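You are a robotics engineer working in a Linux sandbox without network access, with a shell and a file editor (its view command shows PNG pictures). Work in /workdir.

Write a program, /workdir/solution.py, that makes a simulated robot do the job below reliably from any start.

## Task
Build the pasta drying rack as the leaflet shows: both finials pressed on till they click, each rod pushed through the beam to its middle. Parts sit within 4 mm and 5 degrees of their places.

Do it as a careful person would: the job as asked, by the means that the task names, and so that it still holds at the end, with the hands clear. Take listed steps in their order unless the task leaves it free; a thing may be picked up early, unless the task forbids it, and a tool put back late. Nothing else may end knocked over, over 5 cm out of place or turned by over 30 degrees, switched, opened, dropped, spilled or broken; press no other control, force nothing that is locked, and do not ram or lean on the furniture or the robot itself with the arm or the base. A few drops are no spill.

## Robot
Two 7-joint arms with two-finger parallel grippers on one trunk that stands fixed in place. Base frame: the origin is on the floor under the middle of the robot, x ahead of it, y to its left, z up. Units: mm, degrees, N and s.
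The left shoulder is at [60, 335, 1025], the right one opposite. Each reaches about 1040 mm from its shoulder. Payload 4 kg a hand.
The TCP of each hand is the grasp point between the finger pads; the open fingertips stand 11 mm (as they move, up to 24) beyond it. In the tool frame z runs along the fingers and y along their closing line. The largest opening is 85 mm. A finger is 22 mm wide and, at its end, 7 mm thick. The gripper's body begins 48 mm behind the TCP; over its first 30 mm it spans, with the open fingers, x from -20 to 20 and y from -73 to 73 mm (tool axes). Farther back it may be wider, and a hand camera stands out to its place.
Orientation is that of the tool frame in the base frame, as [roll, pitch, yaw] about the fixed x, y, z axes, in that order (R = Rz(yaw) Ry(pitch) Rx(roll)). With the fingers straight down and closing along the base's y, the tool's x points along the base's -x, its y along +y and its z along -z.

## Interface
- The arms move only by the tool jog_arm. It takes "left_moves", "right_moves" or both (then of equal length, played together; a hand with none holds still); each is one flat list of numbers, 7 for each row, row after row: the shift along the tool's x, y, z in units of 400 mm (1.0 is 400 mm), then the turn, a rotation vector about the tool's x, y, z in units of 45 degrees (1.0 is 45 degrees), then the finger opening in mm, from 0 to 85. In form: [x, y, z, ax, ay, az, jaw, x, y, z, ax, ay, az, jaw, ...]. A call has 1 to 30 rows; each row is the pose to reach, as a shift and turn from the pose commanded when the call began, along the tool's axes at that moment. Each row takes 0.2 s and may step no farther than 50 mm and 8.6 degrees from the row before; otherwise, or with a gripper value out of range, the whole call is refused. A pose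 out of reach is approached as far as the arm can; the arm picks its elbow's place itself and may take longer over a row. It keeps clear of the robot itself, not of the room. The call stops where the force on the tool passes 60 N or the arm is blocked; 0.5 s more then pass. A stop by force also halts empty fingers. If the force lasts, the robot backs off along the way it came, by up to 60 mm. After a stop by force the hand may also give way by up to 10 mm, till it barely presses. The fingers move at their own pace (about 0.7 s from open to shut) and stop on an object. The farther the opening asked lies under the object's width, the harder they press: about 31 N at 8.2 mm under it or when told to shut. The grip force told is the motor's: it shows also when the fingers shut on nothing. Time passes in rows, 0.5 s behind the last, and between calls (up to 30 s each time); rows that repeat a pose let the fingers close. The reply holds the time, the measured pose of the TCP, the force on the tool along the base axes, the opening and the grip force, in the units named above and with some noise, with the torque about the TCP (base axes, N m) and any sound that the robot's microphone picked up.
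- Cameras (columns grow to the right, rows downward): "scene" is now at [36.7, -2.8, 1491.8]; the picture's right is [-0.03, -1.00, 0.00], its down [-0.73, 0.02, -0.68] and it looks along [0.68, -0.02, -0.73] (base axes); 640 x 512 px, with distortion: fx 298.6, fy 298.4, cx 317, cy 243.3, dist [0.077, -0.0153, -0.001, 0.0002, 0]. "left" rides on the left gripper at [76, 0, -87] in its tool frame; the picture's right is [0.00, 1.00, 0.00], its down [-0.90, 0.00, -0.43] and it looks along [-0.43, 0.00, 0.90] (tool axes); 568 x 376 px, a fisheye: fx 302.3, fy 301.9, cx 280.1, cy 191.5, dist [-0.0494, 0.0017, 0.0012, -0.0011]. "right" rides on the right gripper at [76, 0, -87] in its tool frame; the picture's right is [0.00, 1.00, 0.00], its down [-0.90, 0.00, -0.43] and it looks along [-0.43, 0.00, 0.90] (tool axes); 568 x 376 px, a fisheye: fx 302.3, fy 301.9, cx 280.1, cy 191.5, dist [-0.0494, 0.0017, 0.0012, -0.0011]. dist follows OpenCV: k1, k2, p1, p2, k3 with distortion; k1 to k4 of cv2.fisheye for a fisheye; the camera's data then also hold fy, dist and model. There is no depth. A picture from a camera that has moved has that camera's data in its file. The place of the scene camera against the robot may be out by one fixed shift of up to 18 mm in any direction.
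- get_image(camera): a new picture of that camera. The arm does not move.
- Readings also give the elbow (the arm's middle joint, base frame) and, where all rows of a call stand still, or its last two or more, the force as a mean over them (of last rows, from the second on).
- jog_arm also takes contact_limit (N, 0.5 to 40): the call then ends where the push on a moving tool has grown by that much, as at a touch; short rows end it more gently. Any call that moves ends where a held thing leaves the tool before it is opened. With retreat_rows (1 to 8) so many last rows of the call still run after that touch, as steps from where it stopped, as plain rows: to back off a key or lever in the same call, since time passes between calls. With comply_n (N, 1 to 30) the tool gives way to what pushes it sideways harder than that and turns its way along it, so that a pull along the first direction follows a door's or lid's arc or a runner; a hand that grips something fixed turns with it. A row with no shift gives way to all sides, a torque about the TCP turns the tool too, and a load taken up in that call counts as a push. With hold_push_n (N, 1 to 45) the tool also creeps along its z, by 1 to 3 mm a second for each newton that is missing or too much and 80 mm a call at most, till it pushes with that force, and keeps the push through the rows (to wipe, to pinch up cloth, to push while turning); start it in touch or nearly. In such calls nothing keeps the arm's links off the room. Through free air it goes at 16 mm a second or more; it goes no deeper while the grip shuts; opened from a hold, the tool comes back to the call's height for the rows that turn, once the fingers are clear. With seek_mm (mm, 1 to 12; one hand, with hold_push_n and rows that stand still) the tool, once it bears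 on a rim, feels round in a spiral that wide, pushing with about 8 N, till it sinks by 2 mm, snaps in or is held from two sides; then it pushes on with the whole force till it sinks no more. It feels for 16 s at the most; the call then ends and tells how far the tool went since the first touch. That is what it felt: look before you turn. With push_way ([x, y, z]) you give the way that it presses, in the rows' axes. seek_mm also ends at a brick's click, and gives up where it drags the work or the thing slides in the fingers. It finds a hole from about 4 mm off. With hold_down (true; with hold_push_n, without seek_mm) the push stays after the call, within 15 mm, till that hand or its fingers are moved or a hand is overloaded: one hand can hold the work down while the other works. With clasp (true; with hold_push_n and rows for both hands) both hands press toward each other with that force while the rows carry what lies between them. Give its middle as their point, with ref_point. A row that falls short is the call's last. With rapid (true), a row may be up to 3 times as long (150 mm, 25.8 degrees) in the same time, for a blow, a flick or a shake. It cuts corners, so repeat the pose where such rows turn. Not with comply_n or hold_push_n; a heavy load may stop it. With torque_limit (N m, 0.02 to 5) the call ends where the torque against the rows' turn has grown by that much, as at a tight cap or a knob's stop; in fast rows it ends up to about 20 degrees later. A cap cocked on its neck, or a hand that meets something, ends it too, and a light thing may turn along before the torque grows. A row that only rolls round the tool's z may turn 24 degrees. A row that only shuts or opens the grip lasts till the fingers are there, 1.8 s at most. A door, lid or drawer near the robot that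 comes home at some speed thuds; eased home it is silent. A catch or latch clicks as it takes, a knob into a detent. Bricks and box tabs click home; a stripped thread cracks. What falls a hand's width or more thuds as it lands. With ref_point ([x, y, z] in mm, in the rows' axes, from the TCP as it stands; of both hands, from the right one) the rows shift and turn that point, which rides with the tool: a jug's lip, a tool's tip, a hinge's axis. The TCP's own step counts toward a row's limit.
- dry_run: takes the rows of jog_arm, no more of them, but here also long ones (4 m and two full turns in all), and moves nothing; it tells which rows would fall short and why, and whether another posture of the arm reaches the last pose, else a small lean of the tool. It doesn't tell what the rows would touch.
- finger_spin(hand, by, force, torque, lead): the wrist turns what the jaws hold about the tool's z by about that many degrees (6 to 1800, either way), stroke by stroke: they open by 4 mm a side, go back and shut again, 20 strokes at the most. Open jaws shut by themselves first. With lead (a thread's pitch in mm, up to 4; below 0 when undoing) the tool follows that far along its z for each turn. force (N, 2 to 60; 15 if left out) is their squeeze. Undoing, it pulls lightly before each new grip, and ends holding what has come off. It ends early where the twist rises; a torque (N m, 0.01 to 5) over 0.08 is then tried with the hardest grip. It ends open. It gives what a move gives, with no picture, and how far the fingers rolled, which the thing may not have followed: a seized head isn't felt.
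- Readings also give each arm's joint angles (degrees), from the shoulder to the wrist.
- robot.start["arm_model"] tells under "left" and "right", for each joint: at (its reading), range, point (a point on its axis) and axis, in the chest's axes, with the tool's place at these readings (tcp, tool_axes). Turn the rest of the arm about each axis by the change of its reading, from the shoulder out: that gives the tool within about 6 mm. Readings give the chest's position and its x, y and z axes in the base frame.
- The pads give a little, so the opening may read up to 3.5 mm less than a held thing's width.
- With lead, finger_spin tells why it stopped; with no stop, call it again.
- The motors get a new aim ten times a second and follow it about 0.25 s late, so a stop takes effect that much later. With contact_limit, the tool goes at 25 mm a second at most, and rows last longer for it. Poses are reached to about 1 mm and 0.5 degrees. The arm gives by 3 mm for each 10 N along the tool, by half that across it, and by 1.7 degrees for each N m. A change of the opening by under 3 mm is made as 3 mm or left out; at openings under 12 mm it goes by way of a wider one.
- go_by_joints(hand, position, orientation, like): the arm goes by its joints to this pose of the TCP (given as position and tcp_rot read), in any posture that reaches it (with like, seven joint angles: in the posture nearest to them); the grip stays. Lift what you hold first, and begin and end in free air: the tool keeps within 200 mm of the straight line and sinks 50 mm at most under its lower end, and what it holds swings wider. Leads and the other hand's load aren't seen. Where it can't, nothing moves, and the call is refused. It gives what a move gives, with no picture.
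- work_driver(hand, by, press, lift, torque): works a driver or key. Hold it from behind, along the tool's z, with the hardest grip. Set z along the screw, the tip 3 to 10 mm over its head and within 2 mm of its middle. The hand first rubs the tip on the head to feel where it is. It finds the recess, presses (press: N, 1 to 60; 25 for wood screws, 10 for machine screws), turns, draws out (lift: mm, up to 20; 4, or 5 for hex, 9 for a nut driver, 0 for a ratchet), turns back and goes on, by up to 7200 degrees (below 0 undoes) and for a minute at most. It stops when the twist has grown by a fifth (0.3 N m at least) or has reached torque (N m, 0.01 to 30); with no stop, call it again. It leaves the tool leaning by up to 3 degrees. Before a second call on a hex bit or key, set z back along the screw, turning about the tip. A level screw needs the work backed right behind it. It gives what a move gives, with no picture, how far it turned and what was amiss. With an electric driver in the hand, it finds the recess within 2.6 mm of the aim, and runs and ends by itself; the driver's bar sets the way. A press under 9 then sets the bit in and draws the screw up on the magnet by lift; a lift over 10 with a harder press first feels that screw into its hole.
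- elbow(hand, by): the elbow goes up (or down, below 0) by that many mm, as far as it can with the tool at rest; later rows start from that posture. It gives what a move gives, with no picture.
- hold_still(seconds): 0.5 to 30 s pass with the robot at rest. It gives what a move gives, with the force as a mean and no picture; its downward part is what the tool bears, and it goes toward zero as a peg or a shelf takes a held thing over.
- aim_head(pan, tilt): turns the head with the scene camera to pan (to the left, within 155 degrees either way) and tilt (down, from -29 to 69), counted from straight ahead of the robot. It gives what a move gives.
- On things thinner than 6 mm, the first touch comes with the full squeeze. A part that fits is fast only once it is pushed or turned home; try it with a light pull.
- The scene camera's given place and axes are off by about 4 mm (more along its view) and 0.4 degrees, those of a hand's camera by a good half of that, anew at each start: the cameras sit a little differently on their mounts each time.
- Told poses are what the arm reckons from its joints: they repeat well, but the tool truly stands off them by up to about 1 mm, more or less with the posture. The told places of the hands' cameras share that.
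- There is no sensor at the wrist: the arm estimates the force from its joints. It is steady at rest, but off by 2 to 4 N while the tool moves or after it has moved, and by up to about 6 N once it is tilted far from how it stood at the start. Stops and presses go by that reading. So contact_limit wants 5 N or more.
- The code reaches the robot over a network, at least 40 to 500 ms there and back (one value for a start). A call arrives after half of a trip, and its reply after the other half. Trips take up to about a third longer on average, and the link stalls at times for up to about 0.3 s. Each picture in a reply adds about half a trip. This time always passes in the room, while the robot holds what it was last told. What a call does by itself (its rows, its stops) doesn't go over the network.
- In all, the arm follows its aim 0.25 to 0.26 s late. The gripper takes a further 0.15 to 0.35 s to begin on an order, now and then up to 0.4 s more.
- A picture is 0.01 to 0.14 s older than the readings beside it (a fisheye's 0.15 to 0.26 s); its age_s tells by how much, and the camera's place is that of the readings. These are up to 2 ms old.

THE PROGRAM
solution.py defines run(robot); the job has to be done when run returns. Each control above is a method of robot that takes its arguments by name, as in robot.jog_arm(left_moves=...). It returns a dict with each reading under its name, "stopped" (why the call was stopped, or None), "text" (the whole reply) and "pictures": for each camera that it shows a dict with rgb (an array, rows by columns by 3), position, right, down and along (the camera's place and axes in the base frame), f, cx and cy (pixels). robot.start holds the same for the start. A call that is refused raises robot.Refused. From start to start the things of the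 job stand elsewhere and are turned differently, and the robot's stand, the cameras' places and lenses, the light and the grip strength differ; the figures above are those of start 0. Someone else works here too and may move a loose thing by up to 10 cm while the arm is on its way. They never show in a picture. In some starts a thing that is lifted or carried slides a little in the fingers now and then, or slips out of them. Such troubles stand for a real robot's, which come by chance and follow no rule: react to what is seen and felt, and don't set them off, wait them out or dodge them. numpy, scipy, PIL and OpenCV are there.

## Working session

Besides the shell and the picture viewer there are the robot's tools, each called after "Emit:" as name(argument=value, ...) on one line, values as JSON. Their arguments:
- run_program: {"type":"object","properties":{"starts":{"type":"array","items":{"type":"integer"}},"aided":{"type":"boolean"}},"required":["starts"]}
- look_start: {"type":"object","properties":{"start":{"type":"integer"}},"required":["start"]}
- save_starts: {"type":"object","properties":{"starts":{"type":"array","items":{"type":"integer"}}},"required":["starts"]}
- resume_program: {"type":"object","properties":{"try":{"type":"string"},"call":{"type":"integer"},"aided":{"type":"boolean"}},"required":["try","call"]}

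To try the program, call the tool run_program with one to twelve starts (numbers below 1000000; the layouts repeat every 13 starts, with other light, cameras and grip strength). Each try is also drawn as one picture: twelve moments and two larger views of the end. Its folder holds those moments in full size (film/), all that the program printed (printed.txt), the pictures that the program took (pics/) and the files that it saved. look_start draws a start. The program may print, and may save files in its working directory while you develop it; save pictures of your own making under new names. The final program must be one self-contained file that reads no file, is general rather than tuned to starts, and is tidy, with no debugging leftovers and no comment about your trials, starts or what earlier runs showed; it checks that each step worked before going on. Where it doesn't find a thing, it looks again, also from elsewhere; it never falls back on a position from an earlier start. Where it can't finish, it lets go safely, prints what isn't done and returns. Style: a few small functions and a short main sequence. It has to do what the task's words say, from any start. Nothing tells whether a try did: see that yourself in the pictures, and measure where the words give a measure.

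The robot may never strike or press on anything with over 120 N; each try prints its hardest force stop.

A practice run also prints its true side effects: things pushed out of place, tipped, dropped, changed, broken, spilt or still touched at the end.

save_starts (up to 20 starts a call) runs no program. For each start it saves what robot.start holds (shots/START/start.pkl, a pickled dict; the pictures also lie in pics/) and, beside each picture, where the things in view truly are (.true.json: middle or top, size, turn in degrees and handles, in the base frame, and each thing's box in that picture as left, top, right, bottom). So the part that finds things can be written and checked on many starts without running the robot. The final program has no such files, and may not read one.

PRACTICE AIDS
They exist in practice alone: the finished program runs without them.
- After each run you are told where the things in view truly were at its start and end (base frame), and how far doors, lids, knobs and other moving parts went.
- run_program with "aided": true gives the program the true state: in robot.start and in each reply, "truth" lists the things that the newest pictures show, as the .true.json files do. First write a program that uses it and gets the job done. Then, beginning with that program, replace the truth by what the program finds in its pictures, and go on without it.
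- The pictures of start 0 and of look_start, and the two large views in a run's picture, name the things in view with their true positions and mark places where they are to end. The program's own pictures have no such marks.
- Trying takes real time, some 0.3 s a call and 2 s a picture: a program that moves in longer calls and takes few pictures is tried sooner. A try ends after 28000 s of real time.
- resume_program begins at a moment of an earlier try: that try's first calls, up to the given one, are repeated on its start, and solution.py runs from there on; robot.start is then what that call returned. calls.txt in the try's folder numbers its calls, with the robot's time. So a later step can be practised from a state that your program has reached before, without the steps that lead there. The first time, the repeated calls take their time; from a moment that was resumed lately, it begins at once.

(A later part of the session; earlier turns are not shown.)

```bash
cd /workdir; cat dev/act.py
```

```text
# ---------------------------------------------------------------- checking by sight

def sight(view, parts, slacks, pivot=None, least=0.55):
    """The move by which parts come to match a picture.  Of several slacks, a later one has to match clearly better."""
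    fits = [view.fit(parts, slack, pivot) for slack in slacks]
    move, share = fits[np.argmax([share - 0.05 * number for number, (_, share) in enumerate(fits)])]
    if share < least:
        raise Trouble(f"the {parts[0].kind.name} is not where it should be")
    return move


def sight_rack(cell, view):
    """Take the rack's pose from a picture, by all its parts but the rods."""
    cell.place_rack(frame((*cell.rack[:2, 3], TABLE_Z + BASE.lying[2, 3]), Z, cell.rack[:3, 0]))
    parts = [part for part in cell.built if part.kind is not ROD]
    cell.place_rack(sight(view, parts, [(2, 2, 1.2, 0.2, 0.2, 0.6), (6, 6, 1.5, 0.3, 0.3, 2)]) @ cell.rack)


def sight_held(view, arm, eye):
    """Take from a picture how the part sits in the fingers; it may have slid between them."""
    slacks = [(1, 0.4, 1, 0.3, 0.5, 0.3), (7, 0.5, 7, 0.5, 8, 0.5)] if eye is arm else [(3, 3, 3, 1, 1, 1), (8, 3, 8, 1, 5, 1)]
    part = arm.part
    part.pose = sight(view, [part], slacks[part.kind is ROD:], arm.pose, 0.45) @ part.pose
    arm.held = inv(arm.pose) @ part.pose


def middle_for(rod):
    return pose((0, HOLES[np.abs(HOLES - rod.seat[1, 3]).argmin()], 178.5))


def sight_rod(cell, view, rod):
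    """Find a rod in its hole: first its slant, then where its ends match.  A long end sinks by the hole's play."""
    x = rod.seat[0, 3]
    hole = cell.rack @ middle_for(rod) @ pose(turn=np.degrees(0.92 / np.clip(112.5 - abs(x), 12, 28)) * np.sign(x) * (abs(x) > 14) * Y)
    rod.pose = hole @ pose(x * X)
    rod.pose = sight(view, [rod], [(0.1, 0.5, 0.3, 0.1, 0.2, 1.5)], hole, 0.5) @ rod.pose
    rod.pose = max((pose(shift * rod.pose[:3, 0]) for shift in range(-25, 26)), key=partial(view.support, rod)) @ rod.pose
    rod.pose = sight(view, [rod], [(3, 0.5, 0.3, 0.1, 0.2, 0.5)], hole, 0.5) @ rod.pose
    rod.seat = inv(cell.rack) @ rod.pose


def sight_seated(cell, view, part):
    """How a part sits in the rack, by a picture in which the rack was just sighted."""
    if part.kind is ROD:
        sight_rod(cell, view, part)
        return part.seat
    return inv(cell.rack) @ sight(view, [part], [(3, 3, 3, 1, 1, 1)], least=0.5) @ part.pose


def find_seated(cell, view, kind, seat):
    """The part that a picture shows in a seat, at whatever depth; None if the seat is empty."""
    found = [(25, None)]
    for short in range(-84, 85, 42) if kind is ROD else (0, 7):
        part = Part(kind, cell.rack @ seat @ pose(-short * kind.way), seat @ pose(-short * kind.way * (kind is ROD)))
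        with suppress(Trouble):
            part.pose = cell.rack @ sight_seated(cell, view, part)
            found.append((view.support(part, np.eye(4)), part))
    return max(found, key=lambda pair: pair[0])[1]


def overlook(cell, y):
    """Bring a hand's camera over the rods' near ends, where they stand out against the table; gives that arm."""
    options = [(abs(lean - 30) * (1 + (lean > 30)) + abs(yaw) / 2 + abs(side) / 4 + RNG.uniform(0, 30 * cell.setbacks), arm,
                [cell.rack @ frame((-100, y + side, 178.5), -Z, heading(yaw)) @ pose(turn=lean * Y) @ pose((23, 0, -134))])
               for arm in cell.arms for lean in (30, 20, 38, 46) for yaw in (0, 20, -20) for side in (0, 50, -50)]
    plan = cheapest(options, cell.reach)[1]
    if not plan:
        raise Trouble("the rack cannot be brought into view")
    cell.travel(plan.arm, plan.q)
    return plan.arm


# ---------------------------------------------------------------- taking, handing over and putting down

def grip_part(cell, plan):
    """Come over a part, make sure of its place, and shut the fingers on it; false if it lies otherwise than planned for."""
    arm, part, poses, lie = plan.arm, plan.part, plan.poses, plan.part.lie
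    cell.travel(arm, plan.q)
    arm.exits = [poses[0]]
    for _ in range(3):
        arm.go(poses[1], jaw=cell.opening(poses[2], part.kind, part)[0])
        view, before = cell.look(arm), poses[2]
        if part in cell.built:
            sight_rack(cell, view)
            sight_rod(cell, view, part)
        elif refine(view, part, 0.03) < 0.55:
            raise Trouble(f"the {part.kind.name} is not where it was")
        poses = taking(part.pose @ plan.roll, part.lie, plan.grip)
        shift, turn = apart(before, poses[2])
        if part.lie is not lie or turn > 15:
            arm.back_out()
            return False
        if shift < 6:
            break
    arm.go(poses[1])
    arm.exits = [poses[3]]
    arm.move(poses[2], step=6, contact_limit=10)
    high = arm.pose[2, 3] - poses[2][2, 3]
    if high > 7:
        raise Trouble(f"the fingers cannot get down to the {part.kind.name}")
    part.pose = part.pose @ plan.roll
    arm.grasp(part, pose(high * Z) @ poses[2])
    return True


def fetch(cell, kind, seat):
    """Take up a loose part for a seat; gives the arm that holds it.  One that lies awkwardly is first laid anew."""
    for _ in range(6):
        direct = plan_taking(cell, kind, seat)
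        plan = direct or plan_taking(cell, kind, None)
        if not plan:
            break
        plan.part.pose = plan.at
        if grip_part(cell, plan):
            cell.loose.remove(plan.part)
            plan.arm.back_out()
            if direct:
                return plan.arm
            put_down(cell, plan.arm)
    raise Trouble(f"no {kind.name} lies within reach")


def hand_over(cell, giver):
    """Pass the beam to the other hand, which can then carry it out ahead of itself."""
    taker, beam, offer = giver.other, giver.part, plan_offer(cell, giver, giver.held)[1]
    if not offer:
        raise Trouble("the beam cannot change hands")
    cell.travel(giver, offer.q)
    giver.stand = giver.q
    plan = cell.reach(taker, [beam.pose @ cross_grip(giver) @ pose(-back * Z) for back in (120, 0)])[1]
    if plan.q is None:
        raise Trouble("the beam cannot change hands")
    cell.travel(taker, plan.q)
    taker.exits = [plan.poses[0]]
    for back in (120, 60):
        taker.go(beam.pose @ cross_grip(giver) @ pose(-back * Z), jaw=60)
        sight_held(cell.look(taker), giver, taker)
    home = beam.pose @ cross_grip(giver)
    taker.go(home, step=10, contact_limit=10)
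    taker.grasp(beam, home)
    taker.exits, giver.stand, beam.lie = [], giver.home, TIPPED_BEAM
    giver.release(50)
    giver.go(giver.pose @ pose(-90 * Z))
    return taker


def put_down(cell, arm):
    """Lay the held part on a free place of the table."""
    part, plan = arm.part, plan_laying(cell, arm, arm.part, arm.held)[1]
    if not plan:
        raise Trouble(f"there is no place to put the {part.kind.name} down")
    cell.travel(arm, plan.q)
    arm.move(pose(20 * Z) @ plan.poses[1])
    arm.move(plan.poses[1], step=4, contact_limit=8)
    arm.release(cell.opening(arm.pose, part.kind)[0])
    part.lie = laid(part)
    cell.loose.append(part)
    arm.move(plan.poses[0])


# ---------------------------------------------------------------- seating

PROBES = ((0, 0), (0, 0), (1.5, 0), (-1.5, 0), (0.5, 1.5), (0.5, -1.5), (3, 0), (-3, 0), (2, 2), (2, -2), (-2, -2), (-2, 2))


def aim(cell, arm, seat, short):
    """The tool pose that has the held part so far short of a seat.  A rod is aimed a little high, as it droops."""
    return cell.rack @ pose(Z * (arm.part.kind is ROD)) @ seat @ pose(-short * arm.part.kind.way) @ inv(arm.held)


def way_left(cell, arm, seat):
    return -(inv(cell.rack @ seat) @ arm.part.pose)[:3, 3] @ arm.part.kind.way


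def line_up(cell, arm, eye, seat):
    """Bring the held part squarely before its seat, seeing both in one picture."""
    kind = arm.part.kind
    for _ in range(3):
        arm.go(aim(cell, arm, seat, kind.gap), step=15)
        view = cell.look(eye)
        sight_rack(cell, view)
        sight_held(view, arm, eye)
        shift, turn = apart(aim(cell, arm, seat, kind.gap), arm.pose)
        if shift < 2.5 and turn < 1.5:
            break
    arm.go(aim(cell, arm, seat, kind.gap - 5), step=10)


def press(arm, home, rim, click):
    """Press down toward a tool pose till it is reached, or else till it clicks, and ease off; gives the height left.
    It is no use pressing on where the tool is held up higher than rim, or slides on past its home."""
    free, arm.clicked = arm.force[2], False
    arm.move(pose(-2 * Z) @ home, step=4, contact_limit=10)
    for _ in range(20):
        left, aimed = arm.pose[2, 3] - home[2, 3], arm.aim[2, 3] - home[2, 3]
        if not (-2.5 if click else 2) < left < rim or arm.clicked or arm.force[2] - free > (28 if left < 8 else 12) or left - aimed > 30:
            break
        arm.move(pose((aimed - 4) * Z) @ home, step=4, rest=2)
    arm.move(pose(left * Z) @ home, step=8)
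    return left


def lower(cell, arm, seat):
    """Press the held part down onto its seat; false if it meets the rim or jams."""
    return press(arm, aim(cell, arm, seat, 0), arm.part.kind.gap - 14, arm.part.kind is FINIAL) < 8


def start_rod(cell, arm, seat):
    """Put the held rod's tip into its hole; false if it makes the beam lean instead."""
    arm.move(aim(cell, arm, seat, 104), step=4, contact_limit=6)
    top = [part for part in cell.built if part.kind is BEAM or part.kind is FINIAL]
    lean = sight(cell.look(arm), top, [(1, 1, 1, 0.2, 2, 0.5)], cell.rack, 0.45)
    left = way_left(cell, arm, inv(cell.rack) @ lean @ cell.rack @ seat)
    return left < 108.5 and arm.move(aim(cell, arm, seat, ROD_STARTED), step=4, contact_limit=6)


def slide_rod(cell, arm, seat, short):
    """Slide the held rod in its hole till it is so far short of its middle.  It goes a little nose down:
    the beam leans that way under the drag, and would lock on a level rod."""
    left = way_left(cell, arm, seat)
    tilted = pose(seat[:3, 3], 2 * np.sign(left - short) * Y) @ pose(-seat[:3, 3]) @ seat
    arm.move(aim(cell, arm, tilted, left))
    arm.move(aim(cell, arm, tilted, short), step=4, contact_limit=6)
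    arm.move(aim(cell, arm, seat, way_left(cell, arm, seat)))


def leave(cell, arm, part, seat=None):
    """Let go of a part that is in the rack, and draw back."""
    part.seat, arm.exits = inv(cell.rack) @ part.pose if seat is None else seat, [arm.pose @ pose(-110 * Z)]
    arm.release(cell.opening(arm.pose, part.kind)[0])
    cell.built.append(part)
    cell.place_rack(cell.rack)
    arm.back_out()


def insert(cell, arm, seat):
    """Carry the held part to its seat and put it in; gives the part, and the arm whose camera has it in view."""
    part, kind, eye = arm.part, arm.part.kind, arm
    plan = plan_seating(cell, arm, kind, arm.held, seat)[1]
    if not plan and part.lie is BEAM:
        return insert(cell, hand_over(cell, arm), seat)
    if not plan:
        raise Trouble(f"the {kind.name} cannot be seated with this grip")
    cell.travel(arm, plan.q)
    arm.go(plan.poses[0])
    if kind is BEAM:
        arm.stand = arm.q
        eye = cell.face(cell.rack @ pose(170 * Z), [arm.other], -45 * np.sign(arm.other.points[1, 1]), 30) or arm
        arm.stand = arm.home
    view = cell.look(eye)
    sight_rack(cell, view)
    sight_held(view, arm, eye)
    arm.exits, side = plan.poses[:1], inv(arm.held)[:3, 1]
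    for (along, across), twist in zip(PROBES, cycle((0, 0.7, -0.7))):
        probe = plan.seat @ pose(along * np.cross(side, kind.way) + across * side, twist * kind.way)
        line_up(cell, arm, eye, probe)
        arm.exits.append(aim(cell, arm, probe, kind.gap))
        if (start_rod if kind is ROD else lower)(cell, arm, probe):
            break
        arm.move(arm.exits.pop(), step=10)
    else:
        raise Trouble(f"the {kind.name} does not go in")
    if kind is ROD and not short_of_home(kind, arm.held):
        slide_rod(cell, arm, probe, 1)
    leave(cell, arm, part, None if kind is ROD else plan.seat)
    part.fast = part.fast or arm.clicked
    return part, eye


# ---------------------------------------------------------------- setting right what is in the rack

def shift_rod(cell, eye, rod):
    """Take a rod that is in the beam by its near end, and slide it to just short of its middle; gives the arm that did."""
    seat, short, place = middle_for(rod), 10 if rod.seat[0, 3] > 0 else 1, np.clip(-42 - rod.seat[0, 3], -96, -75)

    def price(arm, grip):
        poses = taking(rod.pose, ROD, grip)
        home = cell.rack @ seat @ pose(-short * X) @ inv(rod.pose) @ poses[2]
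        cost, plan = cell.reach(arm, poses[:3] + [home, home @ pose(-110 * Z)])
        plan.part, plan.roll, plan.grip = rod, np.eye(4), grip
        return cost, plan

    plan = cheapest([(abs(lean - 40) + 60 * (arm is not eye), arm, (place, lean, 0))
                     for arm in cell.arms for lean in (40, 25, 10, -5)], price)[1]
    if not plan or not grip_part(cell, plan):
        raise Trouble("the rod's end is out of reach")
    cell.built.remove(rod)
    try:
        slide_rod(cell, plan.arm, seat, short)
    finally:
        leave(cell, plan.arm, rod)
    return plan.arm


def point_at(cell, eye, ways):
    """Bring the shut fingers of a hand up to the rack; gives the arm and the pose it is to push to.

    ways: each a cost, and the tool's poses in the rack's frame before and after the push."""
    def price(arm, before, after):
        cost, plan = cell.reach(arm, [cell.rack @ T for T in (before @ pose(-100 * Z), before, after)])
        return cost, (plan, before, after)

    choice = cheapest([(cost + 60 * (arm is not eye), arm, *poses) for arm in cell.arms for cost, *poses in ways], price)[1]
    if not choice:
        raise Trouble("the rack is out of reach")
    (plan, before, after), arm = choice, choice[0].arm
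    cell.travel(arm, plan.q)
    arm.go(plan.poses[0], jaw=0, rest=4)
    sight_rack(cell, cell.look(arm))
    arm.exits = [plan.poses[0], cell.rack @ before]
    arm.go(cell.rack @ before, step=20)
    return arm, cell.rack @ after


def nudge_rod(cell, eye, rod):
    """Push a rod the last bit by its end: hanging free, it does not drag the beam along.  Gives the arm that did."""
    ends, ways = (apply(rod.seat, -110 * X), apply(middle_for(rod), -102.7 * X)), []
    for lean in (35, 47, 20, 5):
        x, z = FINGERTIP[(FINGERTIP @ heading(lean)[:2]).argmax()]
        ways.append((abs(lean - 35), *(frame(end, -Z, X) @ pose(turn=lean * Y) @ pose((-x, 0, -z)) for end in ends)))
    arm, goal = point_at(cell, eye, ways)
    arm.move(goal, step=3, contact_limit=6)
    rod.seat = middle_for(rod)
    arm.back_out()
    return arm


def press_home(cell, eye, part):
    """Press on a part's top with the shut fingers till it clicks, or bears as much as that can take; gives the arm."""
    top = part.seat[:3, 3] + (part.kind.size[2] / 2 - 3) * Z
    tips = [(lean + abs(yaw) / 10, frame(top, -Z, heading(yaw)) @ pose(turn=lean * Y) @ pose(-24 * Z))
            for lean in (0, 15, 30) for yaw in (0, 45, -45)]
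    arm, goal = point_at(cell, eye, [(cost, pose(28 * Z) @ T, T) for cost, T in tips])
    part.fast = -2.5 < press(arm, goal, 20, True) < 20 or arm.clicked
    arm.back_out()
    return arm


def set_right(cell, eye, part):
    mend = press_home if part.kind is not ROD else nudge_rod if -20 < part.seat[0, 3] < 0 else shift_rod
    return mend(cell, eye, part)


# ---------------------------------------------------------------- the job

def recover(cell, kind, seat):
    """See if a seat is taken: a part may have stayed there as it left the fingers, or have fallen out since.
    Gives that part, if there is one, and the arm that looked."""
    eye, count = overlook(cell, seat[1, 3] / 2), len(cell.built)
    cell.built = [part for part in cell.built if part.kind is not kind or abs(part.seat[1, 3] - seat[1, 3]) > 12]
    view = cell.look(eye)
    sight_rack(cell, view)
    part = find_seated(cell, view, kind, seat)
    if part:
        cell.built.append(part)
    elif len(cell.built) < count:
        cell.survey()
    return part, eye


def build_in(cell, kind, seat):
    """One step of the leaflet, taken up from wherever it stands, and checked; rods are centred exactly afterwards."""
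    holder = next((arm for arm in cell.arms if arm.part), None)
    part, eye = recover(cell, kind, seat) if cell.setbacks and not holder else (None, None)
    if not part:
        part, eye = insert(cell, holder or fetch(cell, kind, seat), seat)
    for _ in range(5):
        view = cell.look(eye)
        sight_rack(cell, view)
        if apart(sight_seated(cell, view, part), seat)[0] < (20 if kind is ROD else 3.5) and part.fast:
            return
        eye = set_right(cell, eye, part)
    raise Trouble(f"the {kind.name} does not sit right")


def finish(cell):
    """Look the rack over from above; centre the rods, and press the finials again if one was heard to come off."""
    for _ in range(6):
        eye = overlook(cell, 0)
        view = cell.look(eye)
        sight_rack(cell, view)
        if any(arm.popped for arm in cell.arms):
            eye.popped = eye.other.popped = False
            for part in cell.built:
                part.fast = part.kind is not FINIAL
        faults = [part for part in cell.built if not part.fast or part.kind is ROD and abs(sight_seated(cell, view, part)[0, 3]) > 2.4]
        if not faults:
            return
        for part in faults:
            eye = set_right(cell, eye, part)
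    raise Trouble("the rods do not come to their middles")


def withdraw(cell, put_back):
    """Back both hands out of the work; if asked, they also lay back what they hold."""
    for arm in cell.arms:
        arm.stand = arm.home
        arm.back_out()
    for arm in cell.arms:
        if arm.part and put_back:
            put_down(cell, arm)


def insist(cell, work, *details):
    """Do a piece of work; after a trouble look over the table anew and try again, every second time with a new grip."""
    for cell.setbacks in range(7):
        try:
            if any(arm.brushed for arm in cell.arms):
                cell.arrange(cell.table, min(cell.berth + 15, 55))
            if cell.setbacks:
                withdraw(cell, cell.setbacks % 2 == 0)
                cell.survey()
            return work(cell, *details)
        except (Trouble, cell.robot.Refused) as trouble:
            print("Trouble:", last := trouble)
    raise Trouble(last)


def clear_hands(cell):
    """Let go safely and take both hands away from the rack."""
    for work in [partial(withdraw, cell, True)] + [partial(cell.travel, arm, arm.home) for arm in cell.arms]:
        with suppress(Trouble, cell.robot.Refused):
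            work()


def run(robot):
    cell = None
    todo = [("finding the parts", Cell.survey), *((kind.name, build_in, kind, seat) for kind, seat in STEPS), ("centring", finish)]
    try:
        cell = Cell(robot)
        while todo:
            insist(cell, *todo[0][1:])
            todo.pop(0)
    except (Trouble, robot.Refused) as trouble:
        print("Stopped:", trouble)
    if cell:
        clear_hands(cell)
    print("Not done: " + ", ".join(step[0] for step in todo) if todo else "The rack is built.")
```

```bash
cd /workdir; cat dev/vision.py
```

```text
# ---------------------------------------------------------------- pictures

CELL = 2.5
CONTRAST = np.array([(0.33, 3, 0), (0.33, -3, 1.5), (0.33, 0, -1.5)])
LYING, TURNED, ASKEW = (4, 4, 1, 0.2, 0.2, 2), (4, 4, 1, 0.2, 0.2, 6), (4, 4, 6, 5, 5, 3)


class View:
    """A picture with its camera, at a pose known better than told; `parts` lists what may hide things in it."""

    def __init__(self, picture, at=None, parts=()):
        self.rgb = cv2.GaussianBlur(picture["rgb"].astype(np.float32), (0, 0), 0.6)
        self.pose = frame(picture["position"], picture["along"], picture["right"]) if at is None else at
        self.focal, self.middle = np.array([picture["f"], picture["fy"]]), np.array([picture["cx"], picture["cy"]])
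        self.dist, self.fisheye, self.parts = picture["dist"], picture["model"] == "fisheye", parts

    def pixels(self, points):
        p, k = apply(inv(self.pose), points), self.dist
        radius = np.hypot(p[..., :1], p[..., 1:2]) + 1e-9
        angle, way = np.arctan2(radius, p[..., 2:]), p[..., :2] / radius
        if self.fisheye:
            flat = way * angle * np.polyval([*k[::-1], 1], angle ** 2)
        else:
            r, slant = np.tan(np.minimum(angle, 1.1)), np.array([k[3], k[2]])
            flat = way * r * np.polyval([k[4], k[1], k[0], 1], r * r) + r * r * (slant + 2 * way * (way @ slant)[..., None])
        return np.where(angle < 0.98, flat * self.focal + self.middle, -999)

    def colours(self, pixels):
        """Colours at these pixels; not a number outside the picture."""
        return cv2.remap(self.rgb, pixels.astype(np.float32), None, cv2.INTER_LINEAR, borderValue=(np.nan,) * 3)

    def tints(self, grid):
        """Redness, yellowness and brightness (as logarithms) at a grid of points."""
        red, green, blue = np.log(self.colours(self.pixels(grid)) + 8).transpose(2, 0, 1)
        return np.array([red - green, green - blue, red])

    def outline(self, parts, move=np.eye(4)):
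        """The visible edge marks of parts that are moved together: their places and their steps along the edge."""
        poses, points, steps = {part: part.pose for part in self.parts} | {part: move @ part.pose for part in parts}, [], []
        for part in parts:
            marks = np.concatenate([solid.marks for solid in part.kind.solids])
            facing = np.einsum("nij,nj->ni", marks[:, 2:], unit(apply(inv(poses[part]), self.pose[:3, 3]) - marks[:, 0]))
            sharp = np.einsum("ni,ni->n", marks[:, 2], marks[:, 3]) < 0.3
            marks = marks[(facing.prod(1) < 0) | (sharp & (facing.min(1) > 0.15))]
            points.append(apply(poses[part], marks[:, 0]))
            steps.append(marks[:, 1] @ poses[part][:3, :3].T)
        points, steps = np.vstack(points), np.vstack(steps)
        seen = np.isfinite(self.colours(self.pixels(points)[None])[0, :, 0])
        for part, T in poses.items():
            eye, local = apply(inv(T), self.pose[:3, 3]), apply(inv(T), points)
            for solid in part.kind.solids:
                if solid.hides:
                    seen &= ~solid.covers(eye, local)
        return points[seen], steps[seen]

    def edges(self, points, steps, reach):
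        """Edge strength along each mark's normal, in half pixels from -reach to reach; and the normals."""
        at = self.pixels(points)
        along = unit(self.pixels(points + 0.01 * steps) - at + 1e-9)
        normal = along[:, ::-1] * (1, -1)
        line = at[:, None] + np.arange(-reach - 0.5, reach + 1, 0.5)[:, None] * normal[:, None]
        colour = np.mean([self.colours(line + side * along[:, None]) for side in (-1.5, 0, 1.5)], 0)
        return np.nan_to_num(np.linalg.norm((colour[:, 2:] - colour[:, :-2]) @ CONTRAST, axis=-1)), normal

    def support(self, part, move):
        """How well the picture bears out a part so moved: its outline counts for it where an edge is, else against."""
        points, steps = self.outline([part], move)
        if not len(points):
            return 0.0
        strength = self.edges(points, steps, 1)[0].max(1)
        return (strength / (strength + 15) - 0.35) @ np.linalg.norm(self.pixels(points + steps) - self.pixels(points), axis=1).clip(0, 20)

    def closeness(self, part, move):
        """How exactly the outline of a part so moved lies on edges, from 0 to 1."""
        points, steps = self.outline([part], move)
        if not len(points):
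            return 0.0
        offset, height = nearest_peak(self.edges(points, steps, 3)[0])
        return np.mean((height > 6) / (1 + (offset / 0.7) ** 2))

    def without(self, parts):
        """This view with the outlines of known parts blanked out."""
        view = copy(self)
        view.rgb, view.parts = self.rgb.copy(), [*self.parts, *parts]
        for at in self.pixels(view.outline(parts)[0]).round().astype(int):
            cv2.circle(view.rgb, at.tolist(), 2, (np.nan,) * 3, -1)
        return view

    def fit(self, parts, slack, pivot=None):
        """The small move of some parts by which their edges come to match the picture, and the share of them that do.

        slack: how far they may be off (mm and degrees) along and about the axes of pivot."""
        pivot = pose(parts[0].pose[:3, 3]) if pivot is None else pivot
        slack, change = np.array(slack, float), np.zeros(6)
        nudges = [pivot @ pose(*nudge.reshape(2, 3)) @ inv(pivot) for nudge in 0.01 * np.eye(6)]
        for turn, reach in enumerate((40, 12, 3, 3, 3, 3, 3, 3)):
            points, steps = self.outline(parts, pivot @ pose(*change.reshape(2, 3)) @ inv(pivot))
            if len(points) < 12:
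                return np.eye(4), 0.0
            at, (strength, normal) = self.pixels(points), self.edges(points, steps, reach)
            slope = np.array([((self.pixels(apply(M, points)) - at) * normal).sum(1) for M in nudges]).T
            slope, prior = np.where(np.abs(slope) < 1, 100 * slope, 0), np.diag(slack ** -2)
            length = np.linalg.norm(self.pixels(points + 0.01 * steps) - at, axis=1).clip(0, 0.05) / 0.05
            worth = length * (slope @ inv(slope.T * length @ slope + prior) * slope).sum(1)
            worth = worth / worth.sum() + length / length.sum()
            if turn < 2:
                change = best_vote(strength, slope, worth / 2, change, slack, slack / (1, 4)[turn])
                continue
            offset, height = nearest_peak(strength)
            weight = length * height / (height + 12) / (1 + (offset / max(3 / turn, 0.5)) ** 2) ** 2
            change = change + np.linalg.solve(slope.T * weight @ slope + prior, slope.T * weight @ offset - prior @ change)
        return pivot @ pose(*change.reshape(2, 3)) @ inv(pivot), np.average((np.abs(offset) < 1.2) & (height > 6), weights=worth)


def best_vote(strength, slope, weight, change, slack, spread):
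    """Search the changes of a pose, coarse to fine, for the one that puts most marks on an edge."""
    votes, middle = strength / (strength + 15), strength.shape[1] // 2
    trials = change + RNG.normal(0, spread, (2500, 6)) * (np.arange(2500) > 0)[:, None]
    for blur in (5, 3, 2, 1):
        soft = ndimage.gaussian_filter1d(ndimage.maximum_filter1d(votes, blur, axis=1), blur, axis=1)
        index = (middle + 0.5 + 2 * (trials - change) @ slope.T).clip(0, 2 * middle).astype(int)
        score = soft[np.arange(len(soft)), index] @ weight - 0.004 * ((trials / slack) ** 2).sum(1)
        best, spread = trials[np.argsort(-score)[:30]], spread / 2.5
        trials = np.vstack([best, np.repeat(best, 30, 0) + RNG.normal(0, spread / 2, (900, 6))])
    return best[0]


def nearest_peak(strength):
    """Offset in pixels and height of the edge that each mark most likely belongs to."""
    before, here, after = strength[:, :-2], strength[:, 1:-1], strength[:, 2:]
    offset = (np.arange(here.shape[1]) - here.shape[1] // 2 + (after - before) / (2 * np.maximum(2 * here - before - after, 1e-6))) / 2
    height = here * (here > before) * (here >= after) * (before * after > 0)
    pick = np.arange(len(here)), (height / (1 + offset ** 2 / 2)).argmax(1)
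    return np.where(height[pick] > 0, offset[pick], 9), height[pick]


def grid(xs, ys, z):
    return np.stack(np.meshgrid(xs, ys, [z], indexing="ij"), -1)[:, :, 0]


def find_table(views):
    """The frame of the green table: at its front right corner, x across it and y along it."""
    plane, points = grid(np.arange(-400, 1600, 5), np.arange(-1000, 1600, 5), TABLE_Z), []
    for view in views:
        red, yellow, _ = ndimage.gaussian_filter(view.tints(plane), (0, 1, 1))
        green = yellow - 2 * red
        patches, _ = ndimage.label(ndimage.binary_opening(green > max(np.nanpercentile(green, 95), 0.3) - 0.15, iterations=2))
        points += list(plane[(patches > 0) & (np.bincount(patches.ravel())[patches] > 300)])
    if len(points) < 8000:
        return None
    points = np.array(points)
    yaw = min(np.arange(-80, 80, 0.25), key=lambda angle: np.ptp(points @ heading(angle)))
    local = apply(pose(turn=-yaw * Z), points)
    return pose(turn=yaw * Z) @ pose(local.min(0) * (1, 1, 0)) if abs(np.ptp(local[:, 0]) - 715) < 40 else None


def colour_map(views, plane, red):
    """How much like a red finial, or else like light wood, each point of a plane looks, over all the views."""
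    total, weight = 0, 1e-6
    for view in views:
        tints = view.tints(plane)
        green = (tints[0] < np.nanpercentile(tints[0], 30)) & (tints[2] > np.nanpercentile(tints[2], 25))
        redness, yellow, bright = np.nan_to_num(tints - np.median(tints[:, green], 1)[:, None, None], nan=-1)
        likeness = ((redness - yellow - 0.35) / 0.25).clip(0, 1)
        if not red:
            likeness = np.minimum.reduce([(redness - 0.12) / 0.14, yellow / 0.1, (bright + 0.15) / 0.35, 1 - likeness]).clip(0, 1)
        seen = (bright > -0.8) * (400 / np.linalg.norm(plane - view.pose[:3, 3], axis=-1)) ** 4
        total, weight = total + seen * likeness, weight + seen
    return (total / weight).astype(np.float32)


def footprint(kind, T, shape):
    """A part at pose T as seen from above, on a map with cells of CELL mm."""
    image = np.zeros(shape, np.uint8)
    for solid in kind.solids:
        cv2.fillConvexPoly(image, cv2.convexHull((apply(T, solid.corners)[:, 1::-1] * 16 / CELL).astype(np.int32)), 1, shift=4)
    return image > 0


def slopes(image):
    """The edges in an image as complex numbers, up to 1 in size, that turn twice as fast as an edge does."""
    down, across = np.gradient(image, axis=(0, 1))
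    change = np.nan_to_num(down + 1j * across)
    return (change ** 2).sum(-1) / ((np.abs(change) ** 2).sum(-1) + 100)


def edge_map(views, plane):
    """The edges on a plane, over all the views."""
    total, weight = 0, 1e-6
    for view in views:
        colours = view.colours(view.pixels(plane))
        seen = (colours[..., 0] > 60) * (400 / np.linalg.norm(plane - view.pose[:3, 3], axis=-1)) ** 6
        total, weight = total + seen * slopes(colours @ CONTRAST), weight + seen
    return total / weight


def settled(lie, ground, others):
    """The pose in which a part comes to rest above a place on the table, where other parts may lie under it."""
    along, tilts = np.linspace(-0.47, 0.47, 25) * max(lie.size), np.linspace(-0.4, 0.4, 81) * (max(lie.size) > 100)
    below = [box(part.pose, part.kind.size) for part in others if part.pose[2, 3] < TABLE_Z + 25] + [box(ground, (999, 999, 0))]
    heights = ((distance(apply(ground, grid(along, [0], 0) + np.outer(range(35), Z)), below).min(-1) < 0.1) * range(35)).max(1)
    lifts = (heights - np.outer(tilts, along)).max(1)
    best = (lifts + np.abs(tilts)).argmin()
    return ground @ pose(lifts[best] * Z, -np.degrees(tilts[best]) * Y) @ lie.lying


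def refine(view, part, doubt):
    """Fit a loose part to a picture as it is thought to lie, and with some doubt in each other way that it may lie.
    The best is kept; gives the share of its edges that match."""
    ground = frame((*part.pose[:2, 3], TABLE_Z), Z, part.pose[:3, :3] @ part.lie.lying[0, :3])
    others, fits = [other for other in view.parts if other is not part], []
    guesses = [(0, part.lie, part.pose, LYING), (doubt + 0.07, part.lie, part.pose, ASKEW)]
    guesses += [(doubt, lie, settled(lie, ground @ T, others), TURNED) for lie, T in [(part.kind, pose()), *LOOK_ALIKES[part.kind.name]]]
    for handicap, lie, part.pose, slack in guesses:
        move, share = view.fit([part], slack)
        fits.append(((share + view.closeness(part, move)) / 2 - handicap, share, lie, move @ part.pose))
    _, share, part.lie, part.pose = max(fits, key=lambda fit: fit[0])
    return share


def borne_out(views, part, doubt):
    """Fit a part to the view that shows most of it; gives the share of its edges that match."""
    view = max(views, key=lambda view: len(view.outline([part])[0]) / np.linalg.norm((view.pose - part.pose)[:3, 3]))
    return refine(view, part, doubt) * (len(view.outline([part])[0]) > max(part.kind.size) / 4)


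def table_map(table, height):
    return apply(table, grid(np.arange(0, 650, CELL), np.arange(0, 1200, CELL), TABLE_Z + height))


def match(image, pattern):
    """The mean of image times pattern, with the pattern laid on each place; both may be complex."""
    return signal.correlate(image, pattern / np.abs(pattern).sum(), "same", "fft").real


def candidates(table, kind, rate, least):
    """Likely parts of a kind with their scores, best first.  rate: how well a footprint suits each place on the table's map."""
    half, yaws = int(max(kind.size) / 2 / CELL) + 10, range(0, 360 if kind is UPRIGHT else 180, 3)
    scores = [rate(footprint(kind, pose((half * CELL, half * CELL, 0), yaw * Z) @ kind.lying, (2 * half + 1,) * 2)) for yaw in yaws]
    score, best = np.max(scores, 0), np.argmax(scores, 0)
    while score.max() > least:
        cell = np.unravel_index(score.argmax(), score.shape)
        T = pose((cell[0] * CELL, cell[1] * CELL, TABLE_Z), yaws[best[cell]] * Z) @ kind.lying
        yield score[cell], Part(kind, table @ T)
        score[ndimage.binary_dilation(footprint(kind, T, score.shape), iterations=5)] = 0


def search(views, table, kind, known):
    """Parts of a kind that stand out from the table by their colour, apart from the known ones."""
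    image = colour_map(views, table_map(table, kind.lying[2, 3] + min(kind.size) / 4), kind is FINIAL)
    for part in known:
        if part.pose[2, 3] < TABLE_Z + 40:
            image[ndimage.binary_dilation(footprint(part.kind, inv(table) @ part.pose, image.shape), iterations=2)] = 0

    def rate(inside):
        return match(image, inside) - match(image, np.abs(ndimage.distance_transform_edt(~inside) - 4) < 2.1)

    yield from (part for _, part in islice(candidates(table, kind, rate, 0.35), 13) if borne_out(views, part, 0.1) > 0.7)


def search_fallen(views, table, kind, known):
    """A part that lies on or against the known ones, or over the table's edge: by the edges that they do not account for."""
    blanked, wider, found = [view.without(known) for view in views], table @ pose(-40 * CELL * X), []
    for height in (27, 14, 0):
        plane = table_map(wider, height + min(kind.size) - 3)
        image, edges = colour_map(views, plane, kind is FINIAL), edge_map(blanked, plane)

        def rate(inside):
            rim = slopes(ndimage.gaussian_filter(60.0 * inside, 0.7)[..., None])
            return match(image, inside) * match(edges, rim) * (np.arange(len(image)) > 40)[:, None]

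        for score, part in islice(candidates(wider, kind, rate, 0.2), 4):
            part.pose = pose(height * Z) @ part.pose
            share = borne_out(blanked, part, -0.04)
            found += [(score + share, part)] * bool(share > 0.55)
    if found:
        yield max(found, key=lambda pair: pair[0])[1]
```

```bash
cd /workdir; cat dev/job.py
```

```text
# ---------------------------------------------------------------- the workplace

# In the table's frame: the ends of the near branches of the tree and of the post beside the robot; the places to look from.
POLES = (((-403, 65, 1369), (-225, 188, 1274)), ((-361, 98, 1443), (-262, 124, 1482)), ((-262, 124, 1482), (-160, 180, 1466)),
         ((-361, 98, 1443), (-238, 150, 1622)), ((-361, 98, 1443), (-507, -15, 1179)), ((-299, -8, 965), (-132, 120, 935)),
         ((-299, -8, 965), (-82, 15, 1030)), ((-955, -75, 0), (-955, -75, 2000)))
SURVEY = (((230, 910), (230, 590), (230, 270)), ((110, 750), (110, 430), (380, 430), (380, 750)), ((230, 1100), (230, 100)))
TABLE_FACE = 15.0  # what the table's front face adds to its top as the head sees it, though not from above


def furniture(table, berth):
    """Boxes to keep out of: the table, the wall, the leaflets, other people's things, the tree, the poles and the robot's head."""
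    zones = ((pose((357, 1300, 640)), (715, 2600, 200)), (pose((800, 1000, 1300)), (300, 3000, 1200)),
             (pose((405, 1450, 740), 20 * Y) @ pose((150, 0, 140)), (300, 2300, 300)), (pose((357, 1900, 800)), (715, 1400, 140)),
             (pose((-400, -520, 1000)), (1000, 1000, 2000)))
    return ([box(table @ T, size) for T, size in zones] + [stick(*apply(table, ends), 2 * berth) for ends in POLES]
            + [box(pose((-30, 0, 1200)), (140, 140, 900)), box(pose((0, 0, 1530)), (260, 260, 200))])


def cheapest(options, price, usual=25):
    """Of (cost so far, ...) options, the one for which that cost and price(...) come to the least; with its plan."""
    best = np.inf, None
    for cost, *option in sorted(options, key=lambda option: option[0]):
        if cost + usual < best[0]:
            more, plan = price(*option)
            best = min(best, (cost + more, plan), key=lambda pair: pair[0])
    return best


class Cell:
    """The robot and what it knows of the table: the loose parts, and the built ones from the base on."""

    def __init__(self, robot):
        self.robot, self.loose, self.built, self.setbacks = robot, [], [], 0
        self.arms = left, right = Arm(robot, "left"), Arm(robot, "right")
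        left.other, right.other, left.stand, right.stand = right, left, left.q, right.q
        for arm in self.arms:
            self.calibrate(arm, robot.start["pictures"][arm.side])
        self.arrange(self.locate_table(), 25)

    def arrange(self, table, berth):
        """Note the table's place and how wide to keep of the poles; and choose for the arms to rest wider still."""
        self.table, self.fixed = table, furniture(table, berth + 20)
        for arm in self.arms:
            arm.home = arm.stand = self.resting_posture(arm)
            arm.brushed = False
        self.berth, self.fixed = berth, furniture(table, berth)

    def locate_table(self):
        views, (pan, tilt) = [View(self.robot.start["pictures"]["scene"])], self.robot.start["head pan, tilt"]
        for turn in (-25, 25, -50):
            self.robot.aim_head(pan=pan + turn, tilt=45)
            self.robot.hold_still(seconds=0.5)
            views.append(View(self.robot.get_image(camera="scene")["pictures"]["scene"]))
            table = find_table(views)
            if table is not None:
                return table
        raise Trouble("the table is not in sight")

    def calibrate(self, arm, picture):
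        """Find the pose of the hand's camera in the tool frame, from the open finger pads in its picture."""
        view = View(picture)
        move, share = view.fit([Part(OPEN_PADS, arm.pose)], (3, 3, 3, 0.1, 0.1, 0.1), arm.pose)
        arm.camera = inv(move @ arm.pose if share > 0.6 else arm.pose) @ view.pose

    def boxes(self, *but):
        return self.fixed + [box(part.pose, part.kind.size) for part in self.loose + self.built if part not in but]

    def opening(self, T, kind, *but):
        """The opening that leaves the fingers at T most room between a part and its neighbours; and a cost if that is little."""
        def room(play):
            marks = np.concatenate([solid.marks[::2, 0] for solid in fingers(min(kind.size) + 2 * play)])
            return min(play, distance(apply(T, marks), self.boxes(*but)[len(self.fixed):]).min()) + 0.1 * play

        most, play = max((room(play), play) for play in (3, 4, 6, 8))
        return min(kind.size) + 2 * play, np.inf if most < 1.8 else 8 * max(4.4 - most, 0)

    def reach(self, arm, poses, onward=None):
        cost, q = arm.posture(poses, self.boxes(), onward)
        return cost, SimpleNamespace(arm=arm, q=q, poses=poses)

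    def travel(self, arm, q):
        """Bring an arm to a posture, once the other one is out of its way."""
        boxes = self.boxes() + [box(self.table @ pose((357, 1300, 740)), (715, 2600, 70))]
        if np.abs(arm.other.q - arm.other.stand).max() > 15:
            arm.other.travel(arm.other.stand, boxes)
        arm.travel(q, boxes)

    def resting_posture(self, arm):
        """A posture near the arm's own, with the hand on its own side, away from the work and from its shoulder."""
        work, options = apply(self.table, (300, 590, 1030)), []
        for shift in grid(range(-300, 201, 100), range(-300, 301, 100), 0).reshape(-1, 3):
            at = arm.pose[:3, 3] * (1, 1, 0) + shift + 1030 * Z
            cost = 0.3 * max(540 - np.linalg.norm(at - work), 0) + 0.15 * max(380 - at[1] * np.sign(arm.points[1, 1]), 0)
            cost += max(230 - np.linalg.norm(at - arm.points[1]), 0)
            options.append((cost + 0.1 * np.linalg.norm(shift), arm, [frame(at, -Z, arm.pose[:3, 0])]))
        plan = cheapest(options, self.reach)[1]
        return plan.q if plan else arm.q

    def look(self, arm):
        arm.read(self.robot.hold_still(seconds=0.5), arm.aim)
        hands = [Part(SimpleNamespace(solids=fingers(round(float(a.width)))), a.pose) for a in self.arms]
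        held = [a.part for a in self.arms if a.part]
        picture = self.robot.get_image(camera=arm.side)["pictures"][arm.side]
        return View(picture, arm.pose @ arm.camera, hands + held + self.loose + self.built)

    def face(self, spot, arms, yaw=0, lean=0):
        """Bring a hand's camera to bear on a spot, from about this way; gives the arm, if any gets there."""
        options = [(abs(turn) / 3 + abs(tilt - lean) + 0.05 * np.linalg.norm(spot[:3, 3] - arm.points[1]), arm,
                    [spot @ pose(turn=(yaw + turn) * Z) @ pose(turn=-tilt * Y) @ frame((-70, 0, 310), -Z, -X)])
                   for arm in arms for turn in (0, 20, -20, 40, -40, 60, -60) for tilt in (0, 15, 30, 45)]
        plan = cheapest(options, self.reach)[1]
        if plan:
            self.travel(plan.arm, plan.q)
            if not plan.arm.part and plan.arm.jaw < 85:
                plan.arm.move(jaw=85)
            return plan.arm

    def place_rack(self, T):
        """Note that the base is at T; the built parts go with it."""
        self.rack = T
        for part in self.built:
            part.pose = T @ part.seat

    def gather(self, views, finder):
        """Add to the loose parts those that a finder sees in these views; true if none is missing then."""
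        known = self.loose + self.built + [arm.part for arm in self.arms if arm.part]
        for kind in (BEAM, UPRIGHT, FINIAL, ROD):
            count = sum(step[0] is kind for step in STEPS) - sum(part.kind is kind for part in known)
            self.loose += islice(finder(views, self.table, kind, self.loose + self.built), count)
        return len(self.loose + self.built) + sum(bool(arm.part) for arm in self.arms) > len(STEPS)

    def survey(self):
        """Look over the table, from more places if need be, until the base and every loose part are found."""
        views = []
        for spots in SURVEY:
            self.loose = []
            for spot in spots:
                arm = self.face(self.table @ pose((*spot, TABLE_Z + 30)), self.arms)
                views += [self.look(arm)] if arm else []
            table = None if self.built else find_table(views)
            if table is not None and apart(table, self.table)[0] < 60:
                self.arrange(table @ pose(-TABLE_FACE * X), self.berth)
            for base in islice(search(views, self.table, BASE, []), 1):
                self.built = self.built or [Part(BASE, base.pose, np.eye(4))]
                self.place_rack(base.pose @ pose(turn=180 * Z * (base.pose[:3, 0] @ self.table[:3, 0] < 0)))
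            if self.gather(views, search):
                return
        if not self.built:
            raise Trouble("the base is not in sight")
        self.gather(views, search_fallen)


# ---------------------------------------------------------------- choosing part, hand and grip

ROD_STARTED = 95.0
ROLLS = (0, 12, -12, 24, -24)


def taking(at, kind, grip):
    """Tool poses for a grip on a part that lies at this pose: arriving, hovering, gripping and lifted."""
    (place, lean, spin), up = grip, at[:3, :3] @ kind.lying[2, :3]
    lead = apply(pose(turn=spin * up), at[:3, :3] @ kind.lead)
    T = frame(at[:3, 3] + place * lead + 13.5 * up, -up, lead) @ pose(turn=lean * Y)
    lowest = apply(T, [(x, side * (min(kind.size) / 2 + 11), z) for x, z in FINGERTIP for side in (1, -1)])[:, 2].min()
    floor = max(at[2, 3] + place * lead[2] - kind.lying[2, 3], TABLE_Z)
    T = pose(max(floor + 1.3 - lowest, 0) * up) @ T
    return [pose(50 * up) @ T @ pose(-50 * Z), pose(38 * up) @ T, T, pose(90 * Z) @ T]


def short_of_home(kind, held):
    """How far before its seat a grip has to leave a part: a rod held by its front can only be started."""
    return ROD_STARTED if kind is ROD and inv(held)[0, 3] > 0 else 0


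def seating(kind, held, seat):
    """Tool poses for seating a held part: standing off, before the seat, home, and drawn back."""
    before, home = (seat @ pose(-short * kind.way) @ inv(held) for short in (kind.gap, short_of_home(kind, held)))
    return [before @ pose(-kind.off * Z), before, home, home @ pose(-110 * Z)]


def plan_seating(cell, arm, kind, held, seat):
    def price(turn):
        poses = seating(kind, held, cell.rack @ seat @ pose(turn=turn))
        cost, plan = cell.reach(arm, poses)
        plan.seat = seat @ pose(turn=turn)
        return cost + (cost < np.inf and cell.opening(poses[2], kind)[1]), plan

    return cheapest([(np.linalg.norm(turn) % 180 / 4, turn) for turn in kind.turns], price)


def laid(part):
    """How a part is to lie when it is put down."""
    return BARE_ROD if part.kind is ROD else TIPPED_FINIAL if part.lie is UPTURNED_FINIAL else part.lie


def plan_laying(cell, arm, part, held):
    """The best free place before the rack to lay a held part, such that it is easy to take up for its seat."""
    line, options = np.outer(np.linspace(-0.5, 0.5, 15), X) * max(part.kind.size) + 10 * Z, []
    tool = min((pose(turn=turn * X) @ pose(-laid(part).lying[:3, 3]) @ laid(part).lying @ inv(held) for turn in (0, 180)), key=lambda T: T[2, 2])
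    for x, y, yaw in RNG.uniform((50, 350, -95), (280, 850, 95), (600, 3)):
        ground = pose((x, y, TABLE_Z), yaw * Z)
        room = distance(apply(cell.table @ ground, line), cell.boxes(part)[1:]).min(initial=apply(ground, line)[:, 0].min())
        T = cell.table @ ground @ pose(laid(part).lying[:3, 3]) @ tool
        if room > 28 and T[2, 2] < -0.3:
            options.append((2 * max(70 - room, 0) + abs(yaw) / 3 + 150 * max(-T[:3, 2] @ cell.table[:3, 0], 0), arm, [pose(90 * Z) @ T, T]))
    return cheapest(sorted(options, key=lambda option: option[0])[:20], cell.reach)


def grips_for(part, seat):
    """Cost, flip, roll and grip of each way to take up a part for a seat, or with no seat, to lay it elsewhere."""
    lie, rolls = part.lie, ROLLS if part.kind is ROD or seat is None else [0]
    shares = (0, 0.25, -0.25, 0.5, -0.5)[:{"finial": 1, "rod": 5}.get(lie.name, 3)]
    plain = [(int(share * (max(lie.size) - 28) - lean / 4), lean, 60 * abs(share) + abs(lean))
             for share in shares for lean in (0, -20, 25, 45, 58)]
    return [(cost + 2 * abs(roll), pose(turn=flip), pose(turn=roll * lie.lead), (place, lean, spin))
            for place, lean, cost in (plain if seat is None else lie.grips) for flip in lie.flips for roll in rolls
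            for spin in [0] + lie.spins * (seat is None or part.kind is BEAM)]


def plan_taking(cell, kind, seat):
    """The best way to take up a part of a kind.  What has fallen or lies in the rack's way goes first, else the leftmost;
    after setbacks the choice is varied."""
    onward, options = {}, []

    def price(arm, part, at, roll, grip):
        poses = taking(at @ roll, part.lie, grip)
        held, cramp = inv(poses[2]) @ at @ roll, cell.opening(poses[2], kind, part)[1]
        key = arm, id(part.lie), grip
        if cramp < np.inf and key not in onward:
            onward[key] = plan_carrying(cell, arm, part, held, seat)
        if cramp == np.inf or not onward[key][1]:
            return np.inf, None
        cost, plan = cell.reach(arm, poses, onward[key][1].q)
        plan.part, plan.at, plan.roll, plan.grip = part, at, roll, grip
        return cramp + cost + onward[key][0], plan

    for part in (part for part in cell.loose if part.kind is kind):
        y = apply(inv(cell.rack), part.pose[:3, 3])[1]
        rank = -0.2 * y - 200 * (kind is ROD and abs(y) < 210) - 200 * (abs(part.pose[2, 3] - TABLE_Z - kind.lying[2, 3]) > 5)
        options += [(rank + cost + RNG.uniform(0, 30 * cell.setbacks), arm, part, part.pose @ flip, roll, grip)
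                    for arm in cell.arms for cost, flip, roll, grip in grips_for(part, seat)]
    return cheapest(options, price, 65)[1]


def cross_grip(giver):
    """The pose, in the beam's frame, of the hand that takes it from the giver: across it, on its top and bottom."""
    side = np.sign(giver.points[1, 1])
    return frame((-4 * side, -45, 0), side * X, Y)


def plan_offer(cell, giver, held):
    """The best way to hold the beam out between the hands, rolled so that both come at it from above."""
    roll = pose(turn=45 * Y * np.sign(giver.points[1, 1]))

    def price(at):
        cost, plan = cell.reach(giver, [at @ inv(held), at @ inv(held) @ pose(-90 * Z)])
        return cost + cell.reach(giver.other, [at @ cross_grip(giver) @ pose(-back * Z) for back in (120, 0)])[0], plan

    return cheapest([(abs(y) / 5 + abs(yaw - 90), pose((x, y, z), yaw * Z) @ roll)
                     for x in (560, 640) for y in (0, 80, -80) for z in (950, 1050) for yaw in (90, 110, 70)], price, 60)


def plan_carrying(cell, arm, part, held, seat):
    """What it costs to seat a part so held, and the plan for where it goes first; the beam may change hands on the way."""
    if seat is None:
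        return plan_laying(cell, arm, part, held)
    cost, plan = plan_seating(cell, arm, part.kind, held, seat)
    if part.lie is BEAM and not plan:
        cost, plan = plan_offer(cell, arm, held)
        cost += 150 + plan_seating(cell, arm.other, BEAM, inv(cross_grip(arm)), seat)[0]
    return cost, plan
```

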